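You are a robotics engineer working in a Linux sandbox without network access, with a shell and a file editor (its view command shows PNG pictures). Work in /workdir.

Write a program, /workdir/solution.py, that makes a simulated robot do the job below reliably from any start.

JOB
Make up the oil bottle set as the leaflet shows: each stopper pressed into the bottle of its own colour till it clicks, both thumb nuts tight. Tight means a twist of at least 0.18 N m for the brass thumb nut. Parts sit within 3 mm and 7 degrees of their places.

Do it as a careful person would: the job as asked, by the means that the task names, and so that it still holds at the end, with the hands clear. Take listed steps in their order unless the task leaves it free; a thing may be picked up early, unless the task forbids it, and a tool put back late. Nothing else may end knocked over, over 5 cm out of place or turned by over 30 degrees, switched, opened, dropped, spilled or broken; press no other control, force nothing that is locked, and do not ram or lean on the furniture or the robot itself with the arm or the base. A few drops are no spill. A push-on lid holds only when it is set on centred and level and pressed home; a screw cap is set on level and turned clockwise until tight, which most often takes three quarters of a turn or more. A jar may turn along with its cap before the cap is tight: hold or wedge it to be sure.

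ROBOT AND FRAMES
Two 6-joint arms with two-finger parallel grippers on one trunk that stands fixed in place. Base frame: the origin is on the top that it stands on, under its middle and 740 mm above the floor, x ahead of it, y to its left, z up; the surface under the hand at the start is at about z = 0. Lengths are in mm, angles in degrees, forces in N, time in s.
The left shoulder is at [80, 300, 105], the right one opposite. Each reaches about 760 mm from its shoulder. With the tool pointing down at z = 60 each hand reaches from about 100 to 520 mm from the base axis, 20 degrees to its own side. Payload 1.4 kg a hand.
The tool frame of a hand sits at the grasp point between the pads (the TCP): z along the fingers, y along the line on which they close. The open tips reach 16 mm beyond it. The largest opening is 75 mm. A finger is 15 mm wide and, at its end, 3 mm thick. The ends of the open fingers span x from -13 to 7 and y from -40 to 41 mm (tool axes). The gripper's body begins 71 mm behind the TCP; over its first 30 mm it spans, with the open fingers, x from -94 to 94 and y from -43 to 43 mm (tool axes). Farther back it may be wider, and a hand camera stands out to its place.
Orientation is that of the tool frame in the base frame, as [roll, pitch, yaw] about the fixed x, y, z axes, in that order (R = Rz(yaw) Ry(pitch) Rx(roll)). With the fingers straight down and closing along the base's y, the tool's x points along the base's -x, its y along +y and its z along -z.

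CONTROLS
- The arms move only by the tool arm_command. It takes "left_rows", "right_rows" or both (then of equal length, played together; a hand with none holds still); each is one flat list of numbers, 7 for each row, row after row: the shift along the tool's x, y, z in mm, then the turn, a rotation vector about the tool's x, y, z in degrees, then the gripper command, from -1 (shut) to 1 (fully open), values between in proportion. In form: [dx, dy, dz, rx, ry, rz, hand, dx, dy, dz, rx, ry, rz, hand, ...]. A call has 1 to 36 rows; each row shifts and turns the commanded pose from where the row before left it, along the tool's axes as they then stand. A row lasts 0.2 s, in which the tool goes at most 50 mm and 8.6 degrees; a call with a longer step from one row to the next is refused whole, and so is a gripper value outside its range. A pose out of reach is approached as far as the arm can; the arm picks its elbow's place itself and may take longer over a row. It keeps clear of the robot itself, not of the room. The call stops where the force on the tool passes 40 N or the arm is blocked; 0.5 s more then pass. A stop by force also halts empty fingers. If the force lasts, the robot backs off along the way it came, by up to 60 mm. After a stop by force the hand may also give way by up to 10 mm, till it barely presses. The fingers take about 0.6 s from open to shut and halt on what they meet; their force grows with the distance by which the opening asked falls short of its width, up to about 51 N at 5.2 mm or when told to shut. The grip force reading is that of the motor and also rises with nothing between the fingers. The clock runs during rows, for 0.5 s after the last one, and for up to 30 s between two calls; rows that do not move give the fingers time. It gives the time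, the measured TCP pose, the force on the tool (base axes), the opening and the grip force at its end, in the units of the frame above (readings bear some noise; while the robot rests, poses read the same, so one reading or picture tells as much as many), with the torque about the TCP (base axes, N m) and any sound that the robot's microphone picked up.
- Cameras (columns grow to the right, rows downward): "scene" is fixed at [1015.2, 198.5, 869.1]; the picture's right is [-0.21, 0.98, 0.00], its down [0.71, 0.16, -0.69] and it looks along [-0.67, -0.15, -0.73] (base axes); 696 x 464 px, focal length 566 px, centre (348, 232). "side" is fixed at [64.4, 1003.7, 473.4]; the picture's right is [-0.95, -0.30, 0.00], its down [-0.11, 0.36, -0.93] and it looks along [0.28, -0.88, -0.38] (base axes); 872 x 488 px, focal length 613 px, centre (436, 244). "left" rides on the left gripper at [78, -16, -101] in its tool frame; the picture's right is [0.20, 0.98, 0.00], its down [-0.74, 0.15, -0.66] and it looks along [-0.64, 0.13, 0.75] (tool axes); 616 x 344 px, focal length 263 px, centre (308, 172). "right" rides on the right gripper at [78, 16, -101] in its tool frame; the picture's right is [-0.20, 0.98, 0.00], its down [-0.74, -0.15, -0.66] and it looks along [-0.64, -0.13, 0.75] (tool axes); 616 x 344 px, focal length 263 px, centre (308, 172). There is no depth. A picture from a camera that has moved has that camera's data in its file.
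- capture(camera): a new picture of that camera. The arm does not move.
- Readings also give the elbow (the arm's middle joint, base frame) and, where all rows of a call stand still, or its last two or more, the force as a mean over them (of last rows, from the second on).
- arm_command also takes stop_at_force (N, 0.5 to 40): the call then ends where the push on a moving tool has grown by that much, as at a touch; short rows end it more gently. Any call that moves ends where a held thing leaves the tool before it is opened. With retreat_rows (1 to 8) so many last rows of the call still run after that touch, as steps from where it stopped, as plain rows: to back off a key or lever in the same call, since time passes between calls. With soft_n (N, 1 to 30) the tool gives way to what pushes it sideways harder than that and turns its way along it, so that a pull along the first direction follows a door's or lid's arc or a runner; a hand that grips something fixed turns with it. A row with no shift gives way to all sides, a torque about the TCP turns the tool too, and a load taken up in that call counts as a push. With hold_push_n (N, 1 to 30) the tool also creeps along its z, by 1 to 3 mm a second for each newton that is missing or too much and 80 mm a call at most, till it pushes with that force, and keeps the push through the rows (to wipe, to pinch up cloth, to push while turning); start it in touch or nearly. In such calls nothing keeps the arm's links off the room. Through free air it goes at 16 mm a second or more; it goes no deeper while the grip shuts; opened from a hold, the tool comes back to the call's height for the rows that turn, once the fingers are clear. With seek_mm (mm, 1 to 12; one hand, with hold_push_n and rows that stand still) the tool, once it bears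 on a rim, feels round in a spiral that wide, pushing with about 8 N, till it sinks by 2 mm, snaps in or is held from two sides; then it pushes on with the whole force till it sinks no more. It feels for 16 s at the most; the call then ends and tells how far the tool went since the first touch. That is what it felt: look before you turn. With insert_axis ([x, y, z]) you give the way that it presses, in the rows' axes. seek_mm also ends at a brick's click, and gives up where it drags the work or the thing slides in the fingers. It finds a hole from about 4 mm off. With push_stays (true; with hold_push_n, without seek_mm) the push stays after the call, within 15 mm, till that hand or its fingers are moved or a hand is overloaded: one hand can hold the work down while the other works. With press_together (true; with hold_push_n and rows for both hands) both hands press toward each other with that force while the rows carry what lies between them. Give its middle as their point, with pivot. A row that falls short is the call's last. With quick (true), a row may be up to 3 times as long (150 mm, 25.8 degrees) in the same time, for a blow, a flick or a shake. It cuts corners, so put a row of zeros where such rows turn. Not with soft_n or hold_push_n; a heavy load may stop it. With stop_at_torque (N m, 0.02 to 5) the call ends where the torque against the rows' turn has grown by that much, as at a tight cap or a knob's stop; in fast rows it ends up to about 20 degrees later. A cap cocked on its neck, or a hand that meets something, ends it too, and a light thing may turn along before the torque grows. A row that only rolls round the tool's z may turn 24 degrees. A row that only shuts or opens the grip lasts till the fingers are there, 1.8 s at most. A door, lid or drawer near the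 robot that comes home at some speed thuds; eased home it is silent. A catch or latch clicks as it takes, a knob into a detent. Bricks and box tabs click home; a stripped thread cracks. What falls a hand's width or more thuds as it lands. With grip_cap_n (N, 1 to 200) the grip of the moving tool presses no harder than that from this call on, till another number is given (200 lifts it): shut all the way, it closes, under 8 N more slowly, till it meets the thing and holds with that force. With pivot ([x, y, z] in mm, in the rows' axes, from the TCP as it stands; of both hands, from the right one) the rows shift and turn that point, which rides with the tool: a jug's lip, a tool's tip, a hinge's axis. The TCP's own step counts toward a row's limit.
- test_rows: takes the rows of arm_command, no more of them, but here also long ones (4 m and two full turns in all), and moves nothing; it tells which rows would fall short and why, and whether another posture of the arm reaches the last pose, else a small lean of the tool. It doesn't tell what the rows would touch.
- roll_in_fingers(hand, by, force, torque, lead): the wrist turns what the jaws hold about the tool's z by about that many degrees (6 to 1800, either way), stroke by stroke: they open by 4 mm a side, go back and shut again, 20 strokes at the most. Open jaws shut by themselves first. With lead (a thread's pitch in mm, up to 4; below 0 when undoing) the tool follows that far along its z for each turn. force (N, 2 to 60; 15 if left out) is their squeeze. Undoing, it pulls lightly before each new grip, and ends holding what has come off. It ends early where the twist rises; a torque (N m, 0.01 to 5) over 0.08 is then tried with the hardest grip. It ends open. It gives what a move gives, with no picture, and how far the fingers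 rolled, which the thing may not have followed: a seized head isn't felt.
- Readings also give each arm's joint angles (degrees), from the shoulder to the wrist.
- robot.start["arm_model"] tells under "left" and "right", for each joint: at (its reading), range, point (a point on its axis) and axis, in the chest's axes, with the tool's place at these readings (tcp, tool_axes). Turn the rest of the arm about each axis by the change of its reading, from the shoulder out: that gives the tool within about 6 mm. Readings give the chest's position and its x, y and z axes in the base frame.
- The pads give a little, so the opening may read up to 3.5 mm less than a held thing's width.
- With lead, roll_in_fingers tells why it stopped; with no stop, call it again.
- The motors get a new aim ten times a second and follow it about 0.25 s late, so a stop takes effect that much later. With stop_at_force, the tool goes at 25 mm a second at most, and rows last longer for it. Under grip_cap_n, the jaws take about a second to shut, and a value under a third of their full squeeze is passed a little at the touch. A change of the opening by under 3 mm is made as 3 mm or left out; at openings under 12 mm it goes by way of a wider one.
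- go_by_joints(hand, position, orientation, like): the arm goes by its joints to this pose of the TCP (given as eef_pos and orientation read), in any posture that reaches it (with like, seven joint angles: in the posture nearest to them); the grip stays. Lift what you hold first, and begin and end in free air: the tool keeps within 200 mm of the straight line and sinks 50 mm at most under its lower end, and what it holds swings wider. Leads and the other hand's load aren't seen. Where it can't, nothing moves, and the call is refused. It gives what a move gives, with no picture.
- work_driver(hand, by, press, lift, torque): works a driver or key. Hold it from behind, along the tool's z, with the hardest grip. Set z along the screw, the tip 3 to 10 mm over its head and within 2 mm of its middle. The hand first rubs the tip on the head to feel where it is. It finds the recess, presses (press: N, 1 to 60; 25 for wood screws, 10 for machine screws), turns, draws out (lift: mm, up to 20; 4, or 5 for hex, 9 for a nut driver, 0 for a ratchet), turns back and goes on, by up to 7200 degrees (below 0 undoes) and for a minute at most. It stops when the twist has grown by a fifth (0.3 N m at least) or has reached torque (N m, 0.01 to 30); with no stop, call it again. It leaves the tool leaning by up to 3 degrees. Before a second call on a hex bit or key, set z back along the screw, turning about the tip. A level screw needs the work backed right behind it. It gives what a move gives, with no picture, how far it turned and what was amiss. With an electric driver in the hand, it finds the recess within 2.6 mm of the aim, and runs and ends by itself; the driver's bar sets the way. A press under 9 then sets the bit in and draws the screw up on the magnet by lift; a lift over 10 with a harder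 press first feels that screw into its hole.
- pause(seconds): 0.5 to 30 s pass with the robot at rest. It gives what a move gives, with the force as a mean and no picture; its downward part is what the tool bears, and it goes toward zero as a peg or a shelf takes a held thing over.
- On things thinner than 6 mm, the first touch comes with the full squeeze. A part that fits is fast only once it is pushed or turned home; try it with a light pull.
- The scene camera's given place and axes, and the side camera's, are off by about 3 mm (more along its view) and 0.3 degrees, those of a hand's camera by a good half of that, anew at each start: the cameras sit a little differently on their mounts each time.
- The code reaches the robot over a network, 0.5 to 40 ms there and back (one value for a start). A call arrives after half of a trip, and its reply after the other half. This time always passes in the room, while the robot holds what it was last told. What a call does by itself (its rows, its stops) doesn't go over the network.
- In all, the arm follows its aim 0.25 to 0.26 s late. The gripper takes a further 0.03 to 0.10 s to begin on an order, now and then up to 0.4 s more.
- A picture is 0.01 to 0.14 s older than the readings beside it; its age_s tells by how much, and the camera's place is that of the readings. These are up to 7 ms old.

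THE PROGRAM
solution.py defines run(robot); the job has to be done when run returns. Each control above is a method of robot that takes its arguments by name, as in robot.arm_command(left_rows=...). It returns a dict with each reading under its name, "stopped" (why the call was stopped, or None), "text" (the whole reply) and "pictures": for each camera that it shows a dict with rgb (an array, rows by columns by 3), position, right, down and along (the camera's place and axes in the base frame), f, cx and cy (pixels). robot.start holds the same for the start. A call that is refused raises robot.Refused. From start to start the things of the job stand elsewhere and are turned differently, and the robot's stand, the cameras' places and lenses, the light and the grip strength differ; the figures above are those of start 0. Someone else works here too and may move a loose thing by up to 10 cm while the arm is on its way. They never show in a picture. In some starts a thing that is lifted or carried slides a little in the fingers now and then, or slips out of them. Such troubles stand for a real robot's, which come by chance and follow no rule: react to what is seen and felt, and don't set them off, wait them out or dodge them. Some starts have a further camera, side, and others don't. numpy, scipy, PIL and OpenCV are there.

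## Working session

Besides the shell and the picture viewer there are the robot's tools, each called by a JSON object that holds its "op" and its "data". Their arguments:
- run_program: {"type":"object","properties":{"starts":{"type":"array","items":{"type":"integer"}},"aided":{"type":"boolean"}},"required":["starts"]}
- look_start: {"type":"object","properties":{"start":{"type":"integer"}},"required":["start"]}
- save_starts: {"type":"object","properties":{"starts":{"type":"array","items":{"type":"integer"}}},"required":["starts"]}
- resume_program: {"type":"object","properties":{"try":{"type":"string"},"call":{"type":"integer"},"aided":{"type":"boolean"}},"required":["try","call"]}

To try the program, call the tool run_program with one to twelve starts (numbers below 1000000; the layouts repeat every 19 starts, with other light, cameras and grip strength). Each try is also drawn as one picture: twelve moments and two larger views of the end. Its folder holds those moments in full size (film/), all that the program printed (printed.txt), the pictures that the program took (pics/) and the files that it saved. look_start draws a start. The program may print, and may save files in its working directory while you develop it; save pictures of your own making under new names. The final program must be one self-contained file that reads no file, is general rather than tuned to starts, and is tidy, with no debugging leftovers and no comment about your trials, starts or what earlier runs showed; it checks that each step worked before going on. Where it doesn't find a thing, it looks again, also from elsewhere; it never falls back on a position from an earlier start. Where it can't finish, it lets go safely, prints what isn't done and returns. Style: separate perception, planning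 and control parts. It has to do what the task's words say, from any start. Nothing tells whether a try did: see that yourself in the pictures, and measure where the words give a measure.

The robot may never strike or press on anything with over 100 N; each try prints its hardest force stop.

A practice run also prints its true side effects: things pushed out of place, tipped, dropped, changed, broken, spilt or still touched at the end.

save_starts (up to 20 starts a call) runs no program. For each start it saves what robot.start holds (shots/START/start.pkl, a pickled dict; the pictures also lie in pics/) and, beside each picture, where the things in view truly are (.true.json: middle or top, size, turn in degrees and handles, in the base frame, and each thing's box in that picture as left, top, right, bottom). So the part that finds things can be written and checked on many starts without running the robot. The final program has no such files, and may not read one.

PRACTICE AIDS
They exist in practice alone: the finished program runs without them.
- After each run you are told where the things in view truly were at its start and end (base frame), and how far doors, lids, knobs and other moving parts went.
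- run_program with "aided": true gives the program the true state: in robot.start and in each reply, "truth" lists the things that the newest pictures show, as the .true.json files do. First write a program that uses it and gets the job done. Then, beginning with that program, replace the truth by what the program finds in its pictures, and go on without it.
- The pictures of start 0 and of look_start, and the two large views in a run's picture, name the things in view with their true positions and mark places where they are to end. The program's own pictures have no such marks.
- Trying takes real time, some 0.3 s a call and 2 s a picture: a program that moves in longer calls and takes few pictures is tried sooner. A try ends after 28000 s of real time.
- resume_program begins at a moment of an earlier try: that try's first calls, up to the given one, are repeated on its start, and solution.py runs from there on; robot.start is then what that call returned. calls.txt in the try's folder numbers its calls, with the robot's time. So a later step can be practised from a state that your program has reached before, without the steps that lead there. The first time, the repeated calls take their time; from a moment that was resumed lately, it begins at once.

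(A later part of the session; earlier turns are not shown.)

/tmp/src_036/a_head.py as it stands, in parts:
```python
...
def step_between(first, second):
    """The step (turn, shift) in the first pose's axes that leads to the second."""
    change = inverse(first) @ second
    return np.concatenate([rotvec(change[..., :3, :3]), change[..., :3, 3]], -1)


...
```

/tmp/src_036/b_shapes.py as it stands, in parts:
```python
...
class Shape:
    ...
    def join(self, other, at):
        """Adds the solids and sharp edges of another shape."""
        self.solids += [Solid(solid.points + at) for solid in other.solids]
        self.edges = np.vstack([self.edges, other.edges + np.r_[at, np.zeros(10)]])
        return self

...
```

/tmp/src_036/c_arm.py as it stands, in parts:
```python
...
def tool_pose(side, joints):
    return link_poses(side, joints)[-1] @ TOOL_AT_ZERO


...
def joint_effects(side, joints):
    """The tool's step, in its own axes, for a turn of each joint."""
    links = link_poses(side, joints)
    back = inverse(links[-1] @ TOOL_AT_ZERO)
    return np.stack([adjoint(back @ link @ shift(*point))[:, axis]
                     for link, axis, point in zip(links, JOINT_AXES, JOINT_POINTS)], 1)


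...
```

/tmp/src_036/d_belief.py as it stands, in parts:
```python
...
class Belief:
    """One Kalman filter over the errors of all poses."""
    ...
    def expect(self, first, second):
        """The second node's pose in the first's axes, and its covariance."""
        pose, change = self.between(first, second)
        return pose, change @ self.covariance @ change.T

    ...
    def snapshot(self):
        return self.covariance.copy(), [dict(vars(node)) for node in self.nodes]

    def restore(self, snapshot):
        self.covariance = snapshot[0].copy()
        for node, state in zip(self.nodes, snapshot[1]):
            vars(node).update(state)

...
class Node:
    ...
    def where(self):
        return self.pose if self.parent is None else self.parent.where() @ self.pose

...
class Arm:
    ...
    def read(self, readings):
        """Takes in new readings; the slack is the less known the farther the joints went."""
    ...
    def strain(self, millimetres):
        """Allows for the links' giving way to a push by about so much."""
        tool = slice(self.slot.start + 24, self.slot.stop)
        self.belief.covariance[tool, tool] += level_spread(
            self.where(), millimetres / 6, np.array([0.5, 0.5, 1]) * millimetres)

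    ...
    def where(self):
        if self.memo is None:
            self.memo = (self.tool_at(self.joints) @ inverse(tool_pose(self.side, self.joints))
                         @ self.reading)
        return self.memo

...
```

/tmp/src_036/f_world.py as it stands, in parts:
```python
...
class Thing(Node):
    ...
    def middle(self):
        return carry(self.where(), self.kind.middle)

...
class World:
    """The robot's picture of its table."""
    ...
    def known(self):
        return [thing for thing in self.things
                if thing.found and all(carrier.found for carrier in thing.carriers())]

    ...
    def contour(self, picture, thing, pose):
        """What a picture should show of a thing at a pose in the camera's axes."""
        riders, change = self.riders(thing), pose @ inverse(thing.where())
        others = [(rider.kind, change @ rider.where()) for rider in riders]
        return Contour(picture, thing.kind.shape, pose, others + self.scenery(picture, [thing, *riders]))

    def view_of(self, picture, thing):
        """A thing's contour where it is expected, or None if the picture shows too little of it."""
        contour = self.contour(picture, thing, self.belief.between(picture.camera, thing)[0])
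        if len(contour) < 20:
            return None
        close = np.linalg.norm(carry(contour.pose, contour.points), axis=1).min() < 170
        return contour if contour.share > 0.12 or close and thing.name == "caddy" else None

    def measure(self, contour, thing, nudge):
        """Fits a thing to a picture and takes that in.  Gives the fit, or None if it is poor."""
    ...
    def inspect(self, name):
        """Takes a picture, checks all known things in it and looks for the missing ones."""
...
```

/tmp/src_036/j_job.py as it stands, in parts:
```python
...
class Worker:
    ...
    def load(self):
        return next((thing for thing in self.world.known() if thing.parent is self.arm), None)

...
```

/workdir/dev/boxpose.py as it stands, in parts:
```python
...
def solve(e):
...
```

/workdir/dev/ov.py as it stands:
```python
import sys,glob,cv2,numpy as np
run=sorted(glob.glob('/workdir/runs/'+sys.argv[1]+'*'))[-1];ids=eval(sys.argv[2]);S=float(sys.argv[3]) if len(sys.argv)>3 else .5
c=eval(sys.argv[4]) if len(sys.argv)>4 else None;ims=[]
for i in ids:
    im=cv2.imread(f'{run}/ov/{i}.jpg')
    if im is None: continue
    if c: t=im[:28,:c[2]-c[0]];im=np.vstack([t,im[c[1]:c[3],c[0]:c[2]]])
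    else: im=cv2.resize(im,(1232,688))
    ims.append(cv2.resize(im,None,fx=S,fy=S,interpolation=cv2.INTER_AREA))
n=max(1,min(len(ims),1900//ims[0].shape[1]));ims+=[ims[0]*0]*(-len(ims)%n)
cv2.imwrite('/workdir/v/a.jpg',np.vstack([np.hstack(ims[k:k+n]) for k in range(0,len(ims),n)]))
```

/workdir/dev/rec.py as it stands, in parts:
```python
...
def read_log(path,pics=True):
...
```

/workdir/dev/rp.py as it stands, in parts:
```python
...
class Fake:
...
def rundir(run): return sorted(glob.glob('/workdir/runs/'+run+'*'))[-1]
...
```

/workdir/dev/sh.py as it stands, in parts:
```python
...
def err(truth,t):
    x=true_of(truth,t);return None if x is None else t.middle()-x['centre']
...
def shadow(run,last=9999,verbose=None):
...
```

View /workdir/v/a.jpg

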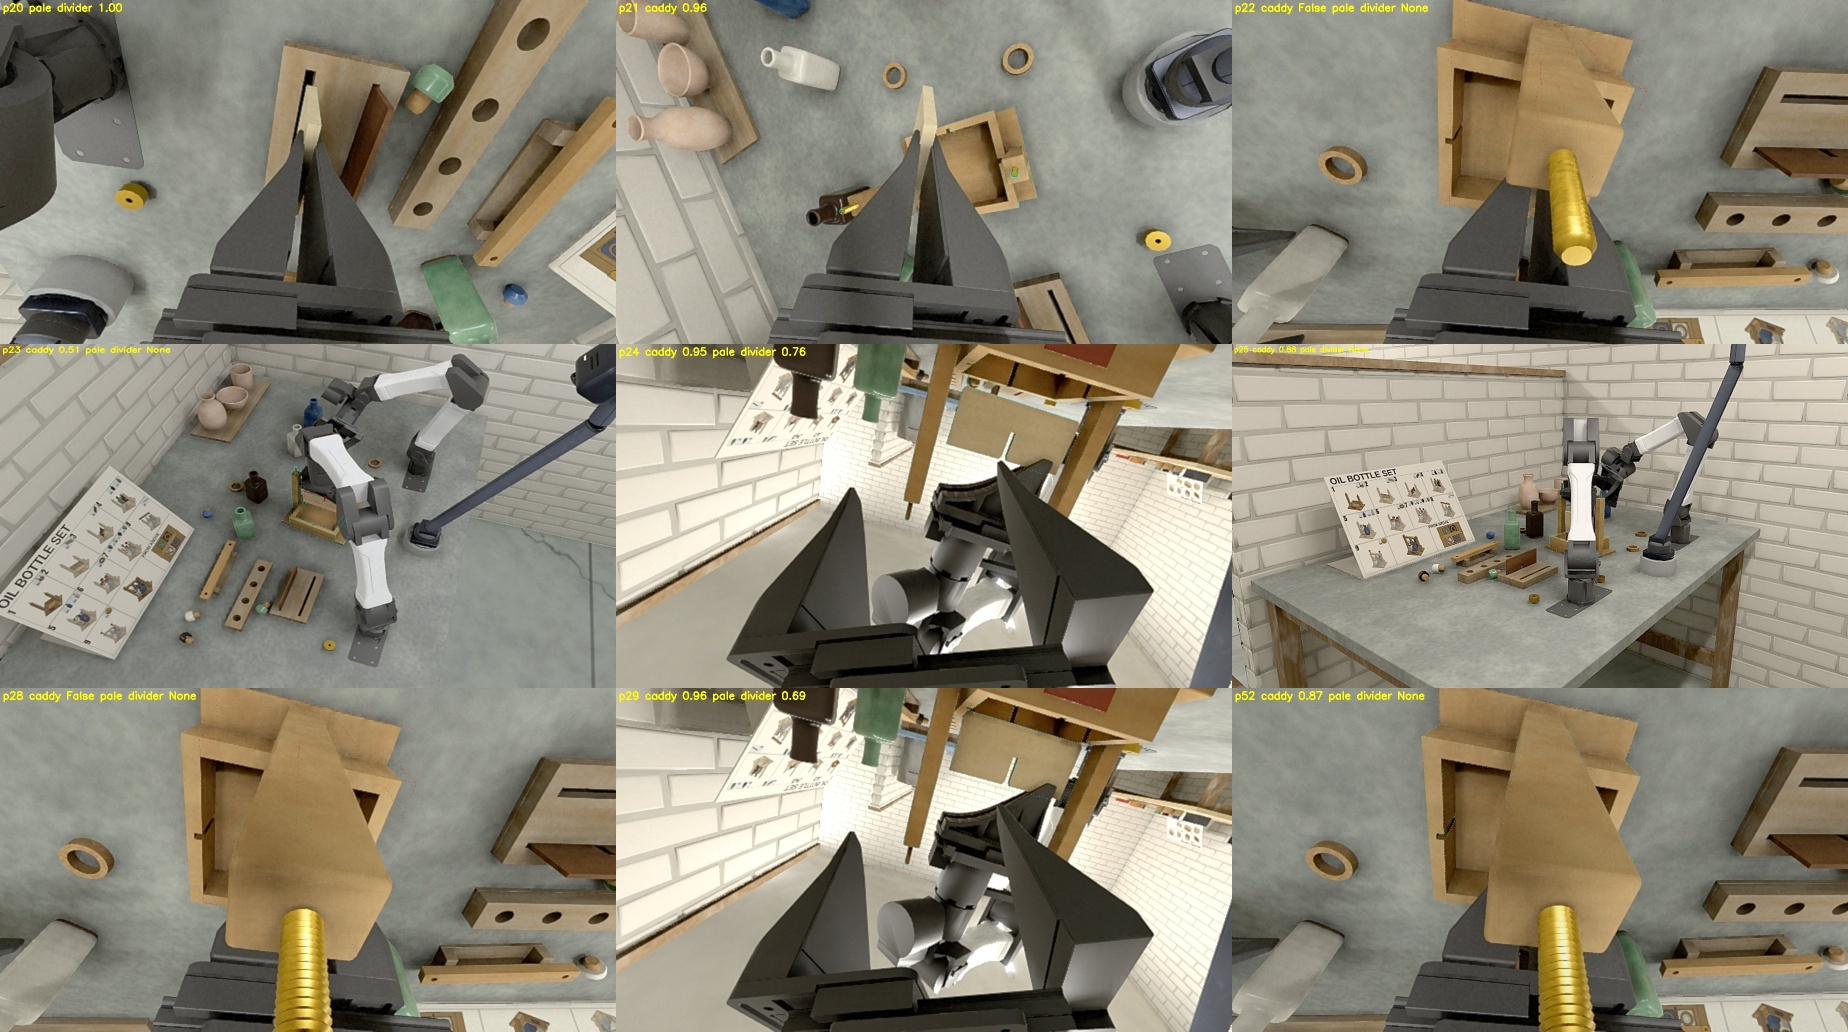

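```bash
cd /workdir && cat src/d_belief.py; cd dev; python - <<'E'
from sh import *
shadow('036_start28',70,(15,70))
E
```

```text
# ======================================================================
# Perception: what is known about the arms, the cameras and the things
# ======================================================================
class Belief:
    """One Kalman filter over the errors of all poses."""

    def __init__(self):
        self.covariance = np.zeros((0, 0))
        self.nodes = []

    def enrol(self, node, covariance):
        start = len(self.covariance)
        self.covariance = block_diag(self.covariance, covariance)
        self.nodes.append(node)
        return slice(start, len(self.covariance))

    def between(self, first, second):
        """The second node's pose in the first's axes (None: the room's), and its derivative."""
        pose, change = second.locate()
        if first is None:
            return pose, change
        base, base_change = first.locate()
        pose = inverse(base) @ pose
        return pose, change - adjoint(inverse(pose)) @ base_change

    def expect(self, first, second):
        """The second node's pose in the first's axes, and its covariance."""
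        pose, change = self.between(first, second)
        return pose, change @ self.covariance @ change.T

    def observe(self, first, second, pose, information, pull=np.zeros(6)):
        """Takes in a measured pose of the second node in the first's axes.  A step x from
        that pose costs x information x / 2 - pull x."""
        total = np.zeros(len(self.covariance))
        for _ in range(3):
            now, change = self.between(first, second)
            shared = self.covariance @ change.T
            gain = shared @ np.linalg.inv(np.eye(6) + information @ change @ shared)
            step = gain @ (pull - information @ (step_between(pose, now) - change @ total)) - total
            total += step
            for node in self.nodes:
                node.correct(step[node.slot])
            if np.abs(change @ step)[:3].max() < 0.3 * RAD:
                break
        self.covariance -= gain @ information @ shared.T
        self.covariance = (self.covariance + self.covariance.T) / 2

    def snapshot(self):
        return self.covariance.copy(), [dict(vars(node)) for node in self.nodes]

    def restore(self, snapshot):
        self.covariance = snapshot[0].copy()
        for node, state in zip(self.nodes, snapshot[1]):
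            vars(node).update(state)

    def loosen(self, node, covariance):
        self.covariance[node.slot, node.slot] += covariance

    def reset(self, node, parent, pose, covariance):
        node.parent, node.pose = parent, pose
        self.covariance[node.slot] = self.covariance[:, node.slot] = 0
        self.loosen(node, covariance)

    def recast(self, node, change):
        """Moves a node's own axes by a pose."""
        node.pose, back = node.pose @ change, adjoint(inverse(change))
        self.covariance[node.slot] = back @ self.covariance[node.slot]
        self.covariance[:, node.slot] = self.covariance[:, node.slot] @ back.T
        node.freedom = back @ node.freedom @ back.T

    def hand_over(self, node, parent):
        """From now on the node rides on this parent."""
        node.pose, change = self.between(parent, node)
        node.parent = parent
        self.covariance[node.slot] = change @ self.covariance
        self.covariance[:, node.slot] = self.covariance @ change.T


class Node:
    """A pose in the filter.  It rides on its parent, or stands in the room."""

    def __init__(self, belief, parent, pose, covariance):
        self.belief, self.parent, self.pose = belief, parent, pose
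        self.slot = belief.enrol(self, covariance)

    def locate(self):
        """The pose in the room, and its derivative by the filter's state."""
        if self.parent is None:
            pose, change = self.pose, np.zeros((6, len(self.belief.covariance)))
        else:
            pose, change = self.parent.locate()
            pose, change = pose @ self.pose, adjoint(inverse(self.pose)) @ change
        change[:, self.slot] += np.eye(6)
        return pose, change

    def where(self):
        return self.pose if self.parent is None else self.parent.where() @ self.pose

    def correct(self, step):
        if step.any():
            self.pose = nudged(self.pose, step)


class Arm:
    """An arm's readings, and by how much its tool truly lies off them.

    The errors are, six of each: the joints' zeros, their sag under weight, their slack
    (which changes as they move), the base's pose and the tool's pose (which has slack too)."""

    ZERO = np.array([2.5, 1.5, 0.7, 1.8, 2.8, 1.8]) * RAD
    SAG = np.array([0, 0.09, 0.15, 0.3, 0.6, 0]) * RAD
    SLACK = np.r_[np.array([0.1, 0.1, 0.1, 0.15, 0.2, 0.25]) * RAD, [0.05 * RAD] * 3, [0.7] * 3]

    def __init__(self, belief, name, readings):
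        self.belief, self.name, self.side = belief, name, SIDES[name]
        self.errors = np.r_[np.zeros(6), self.SAG, np.zeros(18)]
        self.slot = belief.enrol(self, block_diag(
            np.diag(np.r_[self.ZERO, 0.7 * self.SAG] ** 2), spread(0.35, 2.5),
            np.diag(self.SLACK ** 2)))
        self.joints = self.memo = None
        self.read(readings)

    def read(self, readings):
        """Takes in new readings; the slack is the less known the farther the joints went."""
        value = {key[len(self.name) + 1:]: item for key, item in readings.items()
                 if key.startswith(self.name + "_")}
        joints = (np.array(value["joint angles"])[[0, 1, 3, 4, 5, 6]] - (0, 0, 90, 90, 90, 0)) * RAD
        joints *= (-self.side, 1, 1, 1, self.side, self.side)
        if self.joints is not None:
            way = np.linalg.norm(joints - self.joints) / RAD
            self.unsettle(way / 40 + min(way, 2) / 25)
        self.joints, self.memo = joints, None
        self.reading = frame(Rotation.from_euler("xyz", value["orientation"], degrees=True)
                             .as_matrix(), value["eef_pos"])
        self.opening, self.force = value["opening"], np.array(value["force"])
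        self.torque = np.array(value["wrist_torque"])

    def unsettle(self, amount):
        kept = np.exp(-amount)
        slack = slice(self.slot.start + 18, self.slot.stop)
        self.errors[18:] *= kept
        self.belief.covariance[slack] *= kept
        self.belief.covariance[:, slack] *= kept
        self.belief.covariance[slack, slack] += np.diag(self.SLACK ** 2) * (1 - kept ** 2)
        self.memo = None

    def strain(self, millimetres):
        """Allows for the links' giving way to a push by about so much."""
        tool = slice(self.slot.start + 24, self.slot.stop)
        self.belief.covariance[tool, tool] += level_spread(
            self.where(), millimetres / 6, np.array([0.5, 0.5, 1]) * millimetres)

    def bent(self, joints):
        """The true angles at these readings."""
        zero, sag, _, slack, _ = self.errors.reshape(5, 6)
        return joints + zero + sag * weight_torques(self.side, joints) + slack

    def base(self):
        return nudged(shift(300), self.errors[12:18]) @ shift(-300)

    def tool_at(self, joints):
        return nudged(self.base() @ tool_pose(self.side, self.bent(joints)), self.errors[24:])

    def joints_to(self, pose):
        """The readings at which the tool truly has this pose."""
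        pose = inverse(self.base()) @ pose @ inverse(nudged(np.eye(4), self.errors[24:]))
        true = joints = joints_for(self.side, pose)
        for _ in range(2):
            known = np.nan_to_num(joints)
            joints = true + known - self.bent(known)
        return joints

    def where(self):
        if self.memo is None:
            self.memo = (self.tool_at(self.joints) @ inverse(tool_pose(self.side, self.joints))
                         @ self.reading)
        return self.memo

    def locate(self):
        pose = self.where()
        effects = joint_effects(self.side, self.bent(self.joints))
        change = np.zeros((6, len(self.belief.covariance)))
        change[:, self.slot] = np.hstack([
            effects, effects * weight_torques(self.side, self.joints),
            adjoint(inverse(pose) @ shift(300)), effects, np.eye(6)])
        return pose, change

    def correct(self, step):
        self.errors, self.memo = self.errors + step, None
25 ['left', 'scene', 'right', 'side'] pale divider held [-0.5 -9.6 0.9] sup [0.0 0.0 0.0] [0.95, 0.76] tilt 1/2
27 ['left', 'right'] pale divider held [-1.1 -9.6 1.2] sup [0.0 0.0 0.0] [0.95, 0.71] tilt 0/1
29 ['left', 'right'] pale divider held [-1.5 -10.4 1.0] sup [0.0 0.0 0.0] [0.96, 0.69] tilt 0/1
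31 ['left', 'right'] pale divider held [-0.5 -9.8 0.5] sup [0.0 0.0 0.0] [0.95, 0.67] tilt 0/1
33 ['left', 'right'] pale divider held [-0.0 -9.9 0.6] sup [0.0 0.0 0.0] [0.97, 0.64] tilt 0/0
35 ['left', 'right'] pale divider held [0.1 -10.4 0.5] sup [0.0 0.0 0.0] [0.96, 0.66] tilt 0/0
37 ['left', 'right'] pale divider held [0.4 -9.0 0.4] sup [0.0 0.0 0.0] [0.96, 0.59] tilt 0/0
39 ['left', 'right'] pale divider held [0.9 -9.3 0.9] sup [0.0 0.0 0.0] [0.96, 0.6] tilt 0/0
41 ['left', 'right'] pale divider held [-0.3 -8.1 0.1] sup [0.0 0.0 0.0] [0.96, 0.76] tilt 0/0
43 ['left', 'right'] pale divider held [0.5 -7.7 -0.0] sup [0.0 0.0 0.0] [0.95, 0.8] tilt 0/0
45 ['left', 'right'] pale divider held [-0.1 -7.0 0.7] sup [0.0 0.0 0.0] [0.96, 0.78] tilt 0/0
47 ['left', 'right'] pale divider held [0.1 -6.7 0.7] sup [0.0 0.0 0.0] [0.96, 0.82] tilt 0/0
49 ['left', 'right'] pale divider held [0.4 -5.9 0.1] sup [0.0 0.0 0.0] [0.96, 0.81] tilt 0/0
51 ['left', 'right'] pale divider held [0.3 -4.8 0.3] sup [0.0 0.0 0.0] [0.97, 0.82] tilt 0/0
53 ['left', 'right'] pale divider held [0.6 1.9 -0.7] sup [0.0 0.0 0.0] [0.93, 0.9] tilt 0/0
55 ['left', 'right'] pale divider held [-0.0 2.3 -0.3] sup [0.0 0.0 0.0] [0.96, 0.89] tilt 0/0
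57 ['left', 'right'] pale divider held [0.3 1.6 -0.4] sup [0.0 0.0 0.0] [0.97, 0.92] tilt 0/0
59 ['left', 'right'] pale divider held [0.4 -4.1 -0.6] sup [0.0 0.0 0.0] [0.96, 0.84] tilt 0/0
61 ['left', 'right'] pale divider held [0.2 -3.6 -0.4] sup [0.0 0.0 0.0] [0.96, 0.78] tilt 0/0
63 ['left', 'right'] pale divider held [0.1 -4.0 -0.3] sup [0.0 0.0 0.0] [0.96, 0.77] tilt 0/0
65 ['left', 'right'] pale divider held [-0.3 1.6 -0.4] sup [0.0 0.0 0.0] [0.95, 0.83] tilt 0/0
67 ['left', 'right'] pale divider held [0.0 1.5 -0.2] sup [0.0 0.0 0.0] [0.95, 0.87] tilt 0/0
69 ['left', 'right'] pale divider held [-0.2 1.2 -0.7] sup [0.0 0.0 0.0] [0.86, 0.92] tilt 0/0
```

```bash
cd /workdir/dev; cat > z3.py <<'E'
from sh import *
_f=World.follow
def follow(s,pictures,thing,nudges=(0,3)):
    if thing.name=='caddy':
        for p in pictures:
            if p.camera.parent and s.view_of(p,thing):
                pose,cov=s.belief.expect(p.camera,thing);b=s.belief.snapshot();v=s.view_of(p,thing)
                p.camera.parent.strain(7);f=s.measure(v,thing,7);s.belief.restore(b)
                if f and f.matched>.75:
                    d=step_between(pose,f.pose);z=d@np.linalg.solve(cov+np.linalg.inv(f.information+1e-6*np.eye(6)),d)
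                    OUT.append((s.pictures_taken,p.camera.parent.name,z,np.linalg.norm(d[3:]),d*DEG,np.sqrt(np.diag(cov))*DEG,f.matched))
    return _f(s,pictures,thing,nudges)
World.follow=follow
def one(run):
    global OUT;OUT=[];shadow(run,330);return OUT
import multiprocessing as mp
runs='036_start28 036_start29 036_start30 036_start31'.split()
with mp.Pool(2) as p: R=p.map(one,runs,1)
for run,O in zip(runs,R):
    print(run,len(O),np.percentile([o[2] for o in O],[50,90,99]).round(1))
    for o in [o for o in O if o[2]>30][:7]: print('  ',o[0],o[1],'%.0f'%o[2],fm(o[4]),fm(o[5]),'%.2f'%o[6])
E
time python z3.py
```

```text
036_start28 206 [  6.   84.9 322.3]
   7 left 56 [-0.5 0.1 0.2 4.7 1.4 -7.1] [0.3 0.3 0.3 1.0 1.0 1.6] 0.96
   8 left 54 [-0.2 0.2 0.0 -6.1 5.0 -6.6] [0.3 0.3 0.3 1.7 1.7 1.4] 0.93
   21 left 60 [0.2 -0.1 0.5 4.1 9.0 -2.1] [0.2 0.2 0.3 1.5 1.4 0.8] 0.97
   25 left 83 [0.2 -0.4 -0.5 -0.5 -6.8 -0.7] [0.2 0.2 0.2 1.2 1.0 0.9] 0.86
   27 left 252 [0.1 -0.2 -0.4 0.0 -10.0 0.9] [0.1 0.2 0.2 0.8 0.7 0.8] 0.88
   29 left 341 [0.0 -0.2 -0.4 0.1 -10.4 0.9] [0.1 0.2 0.2 0.6 0.6 0.7] 0.87
   31 left 201 [0.1 -0.1 -0.4 0.1 -10.7 1.5] [0.2 0.2 0.2 1.0 0.9 1.1] 0.88
036_start29 173 [ 3.2  9.4 22.1]
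   273 right 32 [0.3 0.0 -0.2 -0.0 0.2 0.2] [0.1 0.1 0.1 0.2 0.2 0.2] 0.82
   277 right 36 [0.3 -0.0 -0.2 0.5 0.1 0.2] [0.1 0.1 0.1 0.3 0.2 0.2] 0.85
036_start30 185 [ 2.7  8.3 15.8]
036_start31 156 [ 3.  14.3 28.4]
   8 right 38 [0.4 -0.5 -0.3 -0.5 1.2 -3.0] [0.1 0.1 0.2 0.6 0.6 0.7] 0.93
real	1m44.787s
user	3m20.291s
sys	0m1.655s
```

```bash
cd /workdir/dev; python - <<'E'
from sh import *
for st in ('s','0','2','8','16'):
    k=restore('036_start28',st);w=k.world
    for a in list(w.arms.values())[:1]:
        print(st,a.name,'zero',fm(a.errors[:6]/RAD),'sag',fm(a.errors[6:12]/RAD*10),'base',fm(a.errors[12:18]*DEG),'sd',fm(np.sqrt(np.diag(w.belief.covariance)[a.slot][:6])/RAD))
    if st=='s':
        truth=S['r'].L[0]['r']['truth']
        print([(t.name[:7],fm(e)) for t in w.known() if (e:=err(truth,t)) is not None])
        print([(t.name,fm(t.middle())) for t in w.known() if err(truth,t) is None])
E
python ov.py 036_start28 "[3,5,6,7,8,9]" .5
```

```text
s left zero [-0.2 1.9 0.3 2.6 0.8 0.7] sag [0.0 1.2 1.5 2.8 4.5 0.0] base [0.2 -0.1 -0.2 7.2 -6.4 0.6] sd [0.7 0.5 0.6 0.6 0.4 0.7]
[('caddy', '[0.2 -17.9 -0.5]'), ('pale di', '[0.9 -18.1 -0.0]'), ('dark di', '[1.1 -18.3 -0.1]'), ('handle', '[0.7 -5.8 -0.0]'), ('black b', '[-0.2 -2.5 0.0]'), ('green b', '[0.9 -2.5 -0.0]'), ('blue bo', '[1.1 -4.8 -0.0]'), ('white b', '[1.4 -4.5 0.0]'), ('collar', '[-1.8 -15.8 -0.5]'), ('collar', '[-0.6 -3.9 -0.5]'), ('collar', '[0.6 -3.0 -0.5]'), ('collar', '[-0.8 -15.7 -0.5]'), ('nut', '[0.8 -1.2 0.0]'), ('nut', '[0.2 -1.2 0.0]'), ('black s', '[2.1 -1.1 -0.7]'), ('green s', '[1.3 -1.9 -0.7]')]
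[('rack', '[255.8 247.6 10.0]'), ('rest', '[463.6 252.2 11.5]'), ('block', '[366.1 281.2 12.0]'), ('leaflet', '[673.9 349.7 122.9]'), ('blue stopper', '[585.7 75.3 12.3]'), ('white stopper', '[470.3 399.3 13.2]')]
0 left zero [0.1 1.5 -0.4 4.8 0.7 0.6] sag [0.0 0.5 1.0 0.5 3.6 0.0] base [-0.0 -0.6 -0.5 14.0 -11.9 -0.7] sd [0.4 0.4 0.5 0.4 0.3 0.4]
2 left zero [0.8 1.7 -1.2 6.0 0.2 0.5] sag [0.0 0.4 1.2 2.8 8.5 0.0] base [-0.0 -1.1 -0.8 18.1 -12.6 -2.8] sd [0.3 0.2 0.5 0.2 0.2 0.2]
8 left zero [1.2 1.7 -0.9 6.1 -0.0 0.2] sag [0.0 0.2 0.7 5.2 5.6 0.0] base [0.1 -1.2 -0.8 18.3 -11.4 -2.6] sd [0.3 0.2 0.4 0.2 0.1 0.2]
16 left zero [1.0 1.6 -1.7 6.7 -0.1 0.5] sag [0.0 0.3 1.6 3.5 6.7 0.0] base [0.2 -1.4 -0.9 19.6 -8.5 -3.6] sd [0.3 0.1 0.3 0.1 0.0 0.1]
```

View /workdir/v/a.jpg

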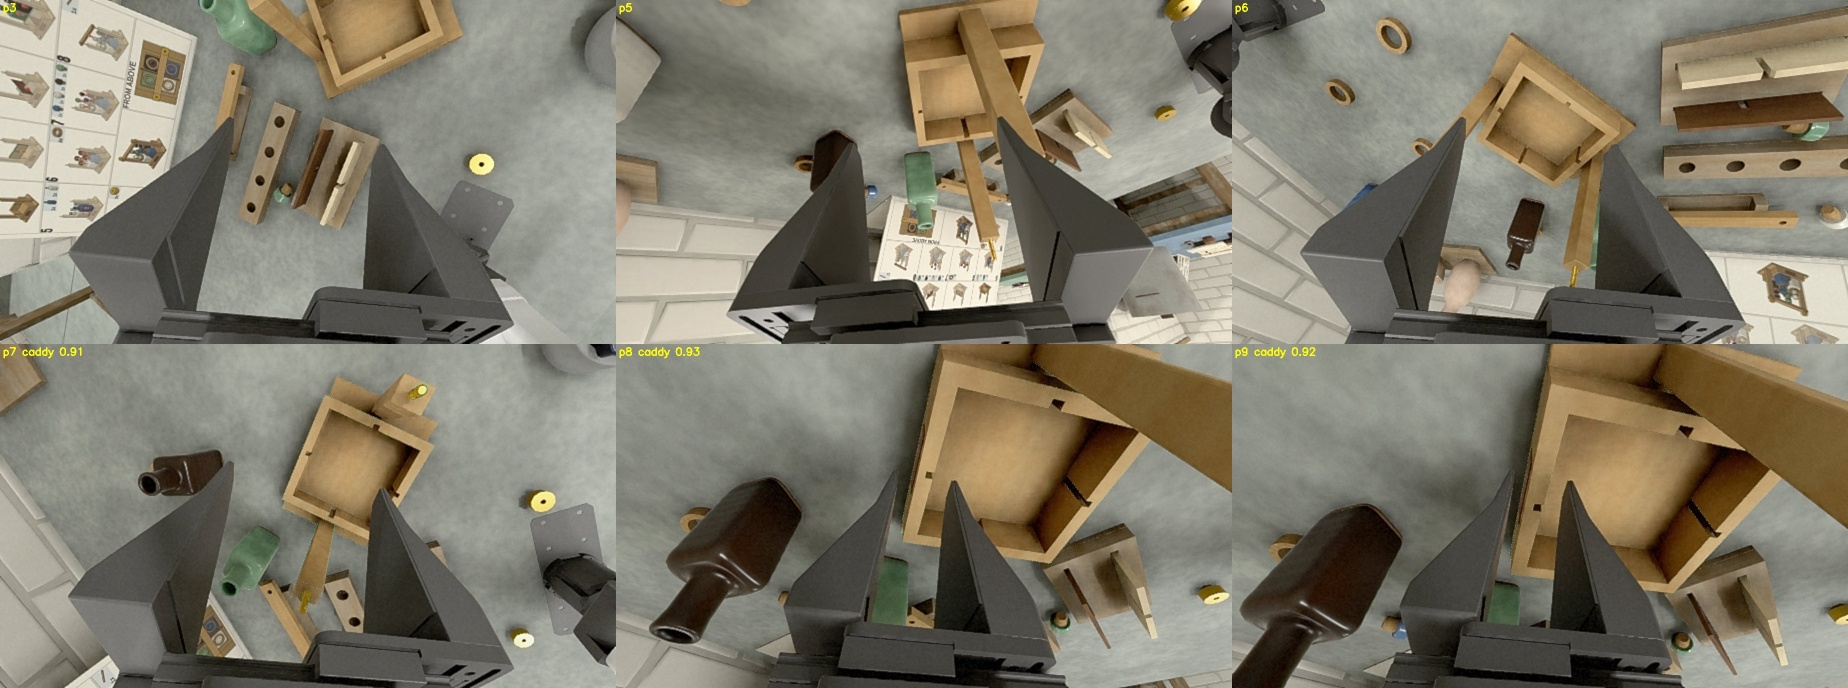

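```bash
cd /workdir/dev; cat > z4.py <<'E'
from sh import *
def survey(run,verbose=True):
    L=read_log(rundir(run),False);F=Fake(L,0);S['r']=F;w=World(F);S['w']=w;lib.say=lambda *a:None
    n=int(os.path.basename(glob.glob(rundir(run)+'/state_*_s.pkl')[0]).split('_')[1]);truth=L[0]['r'].get('truth')
    def errs(): return [(t.name,e) for t in w.known() if (e:=err(truth,t)) is not None]
    ob=Belief.observe
    for i in range(1,n+1):
        if L[i]['name']=='capture':
            F.i=i-1;name=L[i]['kw']['camera'];w.inspect(name)
            if verbose: print(w.pictures_taken,name,len(w.known()),' '.join('%s%s'%(a[:5],fm(e[:2])) for a,e in errs() if np.hypot(*e[:2])>5), [fm(a.errors[15:18]) for a in w.arms.values()])
        else: w.read(L[i]['r'])
    return w,errs()
if __name__=='__main__':
    if len(sys.argv)>2:
        _f=World.follow
        def follow(s,pictures,thing,nudges=(0,3)):
            a=thing.middle();c=pictures[0].camera.where();r=_f(s,pictures,thing,nudges);f=r[pictures[0]]
            if s.pictures_taken in eval(sys.argv[2]) and f is not None: print('   ',thing.name,nudges,f and '%.2f s%.0f sh%.2f'%(f.matched,f.surprise,f.contour.share),fm(thing.middle()-a),fm(step_between(c,pictures[0].camera.where())*DEG))
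            return r
        World.follow=follow
    survey(sys.argv[1])
E
python z4.py 036_start28 "(3,5)"
```

```text
1 scene 20 white[0.6 -6.0] ['[0.0 0.0 0.0]', '[0.0 0.0 0.0]']
2 side 21 black[0.8 -5.0] blue [1.1 -6.0] white[1.5 -7.1] colla[-0.5 -5.1] colla[0.6 -5.6] ['[0.0 0.0 0.0]', '[0.0 0.0 0.0]']
    block (0,) 1.00 s0 sh1.00 [0.4 0.2 -0.0] [-0.1 -0.0 0.1 0.1 -0.5 -1.7]
    rack (0,) 0.89 s2 sh0.89 [-0.6 0.2 0.0] [-0.1 -0.1 -0.1 0.8 -1.0 0.9]
    green bottle (0,) 0.72 s3 sh0.65 [0.4 -0.5 -0.0] [-0.4 -0.2 0.1 1.5 -3.2 1.0]
    rack (0, 3, 12, 45) 0.91 s0 sh0.88 [-0.1 0.0 0.0] [-0.0 0.0 0.0 -0.1 -0.1 0.0]
    rest (0, 3) 0.97 s0 sh0.35 [0.1 -0.2 -0.0] [-0.0 0.0 -0.0 -0.3 -0.4 0.1]
    block (0, 3, 12, 45) 1.00 s0 sh1.00 [0.0 -0.0 -0.0] [0.0 -0.0 0.0 0.0 0.2 -0.1]
    leaflet (0, 3, 12, 45) 1.00 s3 sh0.50 [-0.1 0.3 0.2] [0.2 0.2 0.1 -1.6 1.3 -0.2]
    pale divider (0, 3) 0.97 s0 sh0.59 [-0.0 0.2 0.0] [-0.0 -0.0 -0.0 0.0 -0.2 -0.0]
    dark divider (0, 3) 0.92 s0 sh0.77 [-0.2 0.0 0.0] [-0.0 0.0 0.0 -0.1 -0.0 -0.0]
    handle (0, 3, 12, 45) 1.00 s0 sh0.43 [0.1 -0.3 -0.0] [-0.0 -0.0 -0.0 0.1 -0.0 0.0]
    green bottle (0, 3) 0.74 s0 sh0.64 [0.0 -0.0 -0.0] [-0.1 -0.0 0.0 0.3 -0.5 0.1]
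    nut (0, 3) 0.82 s2 sh1.00 [-0.4 0.1 0.0] [-0.0 -0.1 -0.0 0.7 -0.1 0.5]
    green stopper (0, 3) 0.93 s1 sh1.00 [0.4 -0.2 -0.0] [0.0 -0.0 -0.0 0.1 0.1 0.0]
3 left 22 black[0.6 -5.0] blue [0.8 -6.0] white[1.2 -7.2] colla[-0.9 -5.0] colla[0.0 -5.1] ['[1.0 -2.2 -1.5]', '[0.0 0.0 0.0]']
4 right 22 blue [1.3 -6.8] white[1.5 -6.1] colla[-0.4 -5.1] ['[1.0 -2.1 -1.5]', '[-1.1 -1.9 0.9]']
    caddy (0,) 0.98 s4 sh0.82 [0.1 -0.5 0.0] [-0.1 -0.2 -0.1 2.1 -1.8 2.3]
    rack (0,) 0.97 s2 sh0.56 [-0.0 -0.1 -0.0] [-0.1 0.0 0.1 -0.2 -0.7 -0.2]
    green bottle (0,) 0.84 s2 sh1.00 [0.3 -0.2 -0.0] [0.0 -0.0 0.0 0.2 -0.1 0.1]
    caddy (0, 3, 12, 45) 0.98 s0 sh0.81 [-0.0 0.0 0.0] [-0.0 -0.0 -0.0 0.0 -0.1 0.1]
    rack (0, 3, 12, 45) 0.98 s0 sh0.56 [-0.0 -0.0 -0.0] [-0.0 -0.0 0.0 0.1 -0.0 -0.0]
    rest (0, 3) 0.82 s0 sh0.42 [-0.0 -0.0 -0.0] [-0.0 0.0 -0.0 -0.0 -0.2 -0.0]
    block (0, 3, 12, 45) 0.93 s0 sh0.16 [-0.0 -0.0 -0.0] [-0.0 0.0 -0.0 -0.0 -0.1 -0.0]
    leaflet (0, 3, 12, 45) 0.93 s5 sh0.50 [-0.3 0.2 0.1] [0.1 -0.1 0.0 0.6 0.6 -0.1]
    pale divider (0, 3) 0.95 s0 sh0.58 [0.0 -0.0 -0.0] [0.0 -0.0 0.0 0.0 0.0 -0.0]
    handle (0, 3, 12, 45) 0.99 s1 sh0.60 [-0.0 -0.1 -0.1] [-0.0 0.0 -0.0 -0.0 -0.1 -0.0]
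    black bottle (0, 3) 0.92 s4 sh0.21 [-0.6 1.0 0.0] [0.0 -0.0 0.0 -0.0 0.1 -0.2]
    green bottle (0, 3) 0.83 s1 sh1.00 [0.1 -0.1 0.0] [-0.0 -0.0 -0.0 0.1 -0.0 -0.0]
    white bottle (0, 3) 0.96 s1 sh0.23 [0.2 0.2 0.0] [-0.0 -0.0 0.0 0.4 -0.2 -0.1]
    collar (0, 3) 0.92 s2 sh0.61 [-0.6 0.0 -0.0] [-0.0 -0.0 -0.0 0.2 -0.0 -0.1]
    nut (0, 3) 0.99 s0 sh1.00 [0.2 0.0 0.0] [-0.0 0.0 -0.0 -0.1 -0.0 -0.0]
    nut (0, 3) 0.98 s0 sh0.57 [-0.0 0.1 0.0] [-0.0 0.0 -0.0 -0.0 -0.1 0.0]
    blue stopper (0, 3) 0.91 s7 sh0.76 [3.2 -4.0 -0.4] [-0.0 0.0 -0.0 0.0 -0.0 0.0]
5 right 22 blue [0.9 -5.4] white[1.5 -5.1] ['[1.1 -2.1 -1.5]', '[-3.7 -2.6 0.0]']
6 left 22 caddy[0.2 -17.9] pale [0.9 -18.1] dark [1.1 -18.3] handl[0.7 -5.8] colla[-1.8 -15.8] colla[-0.8 -15.7] ['[7.2 -6.4 0.6]', '[-3.6 -2.6 -0.1]']
```

```bash
cd /workdir/dev; python z4.py 036_start28 "(6,)" | tail -24
```

```text
1 scene 20 white[0.6 -6.0] ['[0.0 0.0 0.0]', '[0.0 0.0 0.0]']
2 side 21 black[0.8 -5.0] blue [1.1 -6.0] white[1.5 -7.1] colla[-0.5 -5.1] colla[0.6 -5.6] ['[0.0 0.0 0.0]', '[0.0 0.0 0.0]']
3 left 22 black[0.6 -5.0] blue [0.8 -6.0] white[1.2 -7.2] colla[-0.9 -5.0] colla[0.0 -5.1] ['[1.0 -2.2 -1.5]', '[0.0 0.0 0.0]']
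4 right 22 blue [1.3 -6.8] white[1.5 -6.1] colla[-0.4 -5.1] ['[1.0 -2.1 -1.5]', '[-1.1 -1.9 0.9]']
5 right 22 blue [0.9 -5.4] white[1.5 -5.1] ['[1.1 -2.1 -1.5]', '[-3.7 -2.6 0.0]']
    caddy (0,) False [0.0 0.0 0.0] [0.0 0.0 0.0 0.0 0.0 0.0]
    block (0,) 0.63 s5 sh0.70 [-0.2 0.4 -0.0] [0.4 0.0 0.3 -2.3 1.2 1.4]
    rack (0,) 0.78 s2 sh0.54 [0.1 0.0 0.0] [0.1 0.1 -0.1 -1.1 1.0 -0.7]
    caddy (0, 3, 12, 45) 0.96 s4 sh0.82 [0.1 -16.0 -0.0] [0.4 0.2 -0.0 -1.4 2.1 0.3]
    rack (0, 3, 12, 45) 0.93 s2 sh0.62 [0.1 -15.8 -0.0] [0.1 0.0 -0.0 -0.1 0.4 0.0]
    rest (0, 3) 0.81 s2 sh0.50 [-1.0 -3.8 -0.0] [-0.0 0.0 -0.0 -0.1 -0.0 0.0]
    block (0, 3, 12, 45) 0.97 s3 sh0.76 [-0.1 -17.7 -0.0] [0.0 0.1 0.0 -0.5 0.3 -0.1]
    pale divider (0, 3) 0.85 s7 sh0.48 [-0.1 -0.9 -0.0] [0.1 0.0 -0.0 -0.1 0.7 -0.2]
    dark divider (0, 3) 1.00 s6 sh0.76 [-0.1 -0.7 -0.1] [0.1 0.1 -0.0 -0.4 0.5 -0.1]
    handle (0, 3, 12, 45) 0.77 s0 sh0.66 [0.1 0.0 0.0] [-0.0 -0.0 -0.0 0.0 -0.0 0.0]
    black bottle (0, 3) False [0.0 0.0 0.0] [0.0 0.0 0.0 0.0 0.0 0.0]
    collar (0, 3) 0.99 s21 sh1.00 [-0.4 -13.4 0.0] [-0.0 0.1 0.1 -0.2 -0.4 0.2]
    collar (0, 3) 0.97 s20 sh1.00 [-0.3 -13.5 -0.0] [-0.0 -0.0 0.1 0.3 -0.4 -0.1]
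6 left 22 caddy[0.2 -17.9] pale [0.9 -18.1] dark [1.1 -18.3] handl[0.7 -5.8] colla[-1.8 -15.8] colla[-0.8 -15.7] ['[7.2 -6.4 0.6]', '[-3.6 -2.6 -0.1]']
```

```bash
cd /workdir/dev; python - <<'E'
from sh import *
for run in '035_start21 035_start25 035_start26 035_start27 036_start28 036_start29 036_start30 036_start31'.split():
    k=restore(run,'10');w=k.world
    for a in w.arms.values():
        print(run[-2:],a.name[0],'zero',fm(a.errors[:6]/RAD),'sag',fm(a.errors[7:11]/RAD*10),'base',fm(a.errors[12:18]*DEG))
E
cat > /tmp/t.py <<'E'
from z4 import *
_r=World.register
def reg(s,p):
    print('   sd',fm(np.sqrt(np.diag(s.belief.expect(None,p.camera)[1]))*DEG));_r(s,p)
World.register=reg
survey('036_start28')
E
PYTHONPATH=. python /tmp/t.py | grep sd
```

```text
21 l zero [-0.1 0.3 -0.5 2.5 2.6 -0.4] sag [0.5 1.4 1.7 3.2] base [0.0 -0.9 -0.5 8.3 -4.6 1.0]
21 r zero [0.6 0.6 -0.4 -1.5 -1.3 0.3] sag [0.5 1.1 1.8 7.9] base [0.0 -1.2 -0.3 -3.3 -0.6 5.3]
25 l zero [0.8 -0.3 -0.1 -0.6 -2.4 -2.7] sag [0.5 1.5 3.3 8.3] base [0.1 -0.7 -0.2 1.3 1.4 0.9]
25 r zero [-0.7 -0.4 -0.3 -0.7 1.7 1.8] sag [0.7 1.9 1.4 8.1] base [-0.3 -0.7 0.0 -0.2 -0.1 2.1]
26 l zero [0.8 1.0 -0.1 1.1 -0.2 2.7] sag [0.2 0.9 3.6 5.6] base [0.1 -1.1 -0.6 4.7 0.6 4.7]
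26 r zero [0.1 0.6 -0.4 0.5 -1.2 -2.6] sag [0.4 1.2 2.9 8.9] base [0.2 -1.1 0.4 3.2 -0.1 4.6]
27 l zero [-0.8 -0.1 -0.4 -1.2 1.1 -1.0] sag [0.9 1.2 2.5 5.1] base [-0.1 -0.8 0.4 -3.2 -0.7 3.0]
27 r zero [-0.7 -0.1 -0.6 1.3 1.3 2.0] sag [0.6 1.4 2.1 7.0] base [-0.0 -0.7 0.2 1.7 -0.4 -0.3]
28 l zero [1.1 1.7 -0.9 6.2 -0.0 0.3] sag [0.2 0.5 4.9 7.4] base [0.1 -1.3 -0.9 18.4 -10.9 -2.8]
28 r zero [0.0 -0.2 0.1 -2.0 -0.2 -1.8] sag [0.6 0.8 1.8 4.9] base [0.0 -0.7 0.1 -5.2 -6.2 2.1]
29 l zero [-1.0 0.3 -0.3 0.7 3.6 -2.1] sag [0.6 1.4 1.4 3.2] base [-0.1 -0.9 -0.0 4.5 -6.0 5.0]
29 r zero [-1.0 0.3 -0.3 2.8 0.9 2.2] sag [0.8 0.6 4.2 6.8] base [-0.0 -1.0 0.6 6.4 0.2 1.6]
30 l zero [-1.2 -0.1 -0.3 -2.7 1.3 -2.1] sag [0.8 0.2 1.7 6.1] base [0.2 -0.6 0.6 -6.4 0.0 2.5]
30 r zero [0.3 -0.4 -0.4 -1.3 -0.1 4.1] sag [0.6 0.8 1.3 9.0] base [0.0 -0.4 -0.2 -2.5 -1.0 0.6]
31 l zero [0.6 0.2 -0.8 2.5 -0.5 -2.0] sag [0.5 1.7 3.0 5.3] base [0.4 -0.7 -0.6 8.0 -3.0 -1.0]
31 r zero [-0.4 0.0 -0.3 -2.1 2.0 3.0] sag [0.8 1.1 0.4 7.1] base [-0.1 -0.7 -0.3 -6.6 -4.3 3.7]Traceback (most recent call last):
  File "/tmp/t.py", line 1, in <module>
    from z4 import *
  File "/workdir/dev/z4.py", line 1, in <module>
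    from sh import *
  File "/workdir/dev/sh.py", line 2, in <module>
    from rp import *
  File "/workdir/dev/rp.py", line 1, in <module>
    from dbg import *
  File "/workdir/dev/dbg.py", line 1, in <module>
    from dv import *
  File "/workdir/dev/dv.py", line 2, in <module>
    import lib
  File "/workdir/dev/lib.py", line 3, in <module>
    for _f in sorted(glob.glob('/workdir/src/[a-z]_*.py')): exec(compile(open(_f).read(),_f,'exec'))
                                                            ~~~~^^^^^^^^^^^^^^^^^^^^^^^^^^^^^^^^^^^^
  File "/workdir/src/a_head.py", line 8, in <module>
    import cv2
ModuleNotFoundError: No module named 'cv2'
```

```bash
cd /workdir/dev; python - <<'E'
from sh import *
E=[]
for d in sorted(glob.glob('/workdir/runs/03[3-6]*')):
    run=os.path.basename(d);st=sorted(glob.glob(d+'/state_*.pkl'),key=lambda p:int(os.path.basename(p).split('_')[1]))[-1]
    try: k=pickle.load(open(st,'rb'))
    except Exception as e: print(run,e);continue
    if int(os.path.basename(st).split('_')[1])<250: continue
    for a in k.world.arms.values():
        if len(a.errors)==30: E.append(np.r_[a.side,a.errors[:6]/RAD,a.errors[6:12]/RAD,a.errors[12:18]*DEG])
E=np.array(E);print(len(E));np.set_printoptions(precision=2,suppress=True,linewidth=150)
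print('mean',E.mean(0)[1:]);print('sd',E.std(0)[1:]);print('side mean',(E*E[:,:1]).mean(0)[1:])
X=np.c_[E[:,1:7],np.ones(len(E)),E[:,0]]
for i,n in zip(range(13,19),'rx ry rz x y z'.split()):
    c=np.linalg.solve(X.T@X+0.3*np.eye(8),X.T@E[:,i]);print(n,c,'res',(E[:,i]-X@c).std().round(2))
for side in (1,):
  for q in ([0,25,-16,-11,0,0],[0,0,0,-2,0,0],[0,10,10,-20,0,0],[-30,10,10,-30,0,0]):
    q=np.array(q)*RAD;T=tool_pose(side,q);print(T[:3,3],'\n',-(T[:3,:3]@joint_effects(side,q)[3:])*RAD)
pickle.dump(E,open('/tmp/E.pk','wb'))
E
```

```text
28
mean [-0.04  0.19 -0.44  0.44  0.33 -0.05  0.    0.06  0.11  0.26  0.69  0.    0.04 -0.87 -0.1   2.29 -1.7   2.07]
sd [0.8  0.45 0.36 2.32 1.63 2.03 0.   0.02 0.04 0.09 0.16 0.   0.16 0.27 0.53 7.23 2.96 2.39]
side mean [ 0.12  0.04 -0.03  0.65  0.2  -1.03  0.    0.    0.    0.05 -0.09  0.    0.07 -0.01 -0.17  2.49 -0.86 -0.44]
rx [ 0.01 -0.01 -0.06  0.02 -0.04 -0.02  0.02  0.04] res 0.09
ry [ 0.05 -0.58 -0.12  0.01 -0.    0.01 -0.8   0.01] res 0.12
rz [-0.86  0.07 -0.06 -0.02 -0.25 -0.   -0.08 -0.01] res 0.1
x [-0.43  0.21  0.64  3.01 -0.18 -0.06  1.24  0.54] res 1.51
y [-3.88 -0.37  1.57  0.07 -2.21  0.7  -0.35  0.75] res 1.29
z [-1.    3.19  2.03 -0.7  -0.3   0.06  2.69  0.19] res 1.33
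[407.37 300.   123.51] 
 [[-0.   -0.32  3.85  4.22 -0.   -0.  ]
 [-6.06 -0.   -0.   -0.   -2.9   0.77]
 [-0.    5.71  3.77 -0.62 -0.   -0.  ]]
[289.41 300.   187.31] 
 [[-0.   -1.44  3.17  4.22 -0.   -0.  ]
 [-4.   -0.   -0.   -0.   -2.9   0.77]
 [-0.    3.65  3.65 -0.62 -0.   -0.  ]]
[332.58 300.    97.28] 
 [[-0.    0.13  4.67  4.19 -0.   -0.  ]
 [-4.76 -0.   -0.   -0.   -2.9   0.77]
 [-0.    4.41  3.61 -0.77 -0.   -0.  ]]
[332.78 142.51  93.29] 
 [[-2.75  0.18  4.11  3.69 -1.45  0.38]
 [-4.76 -0.1  -2.37 -2.13 -2.51  0.67]
 [ 0.    5.15  4.35 -0.03  0.   -0.  ]]
```

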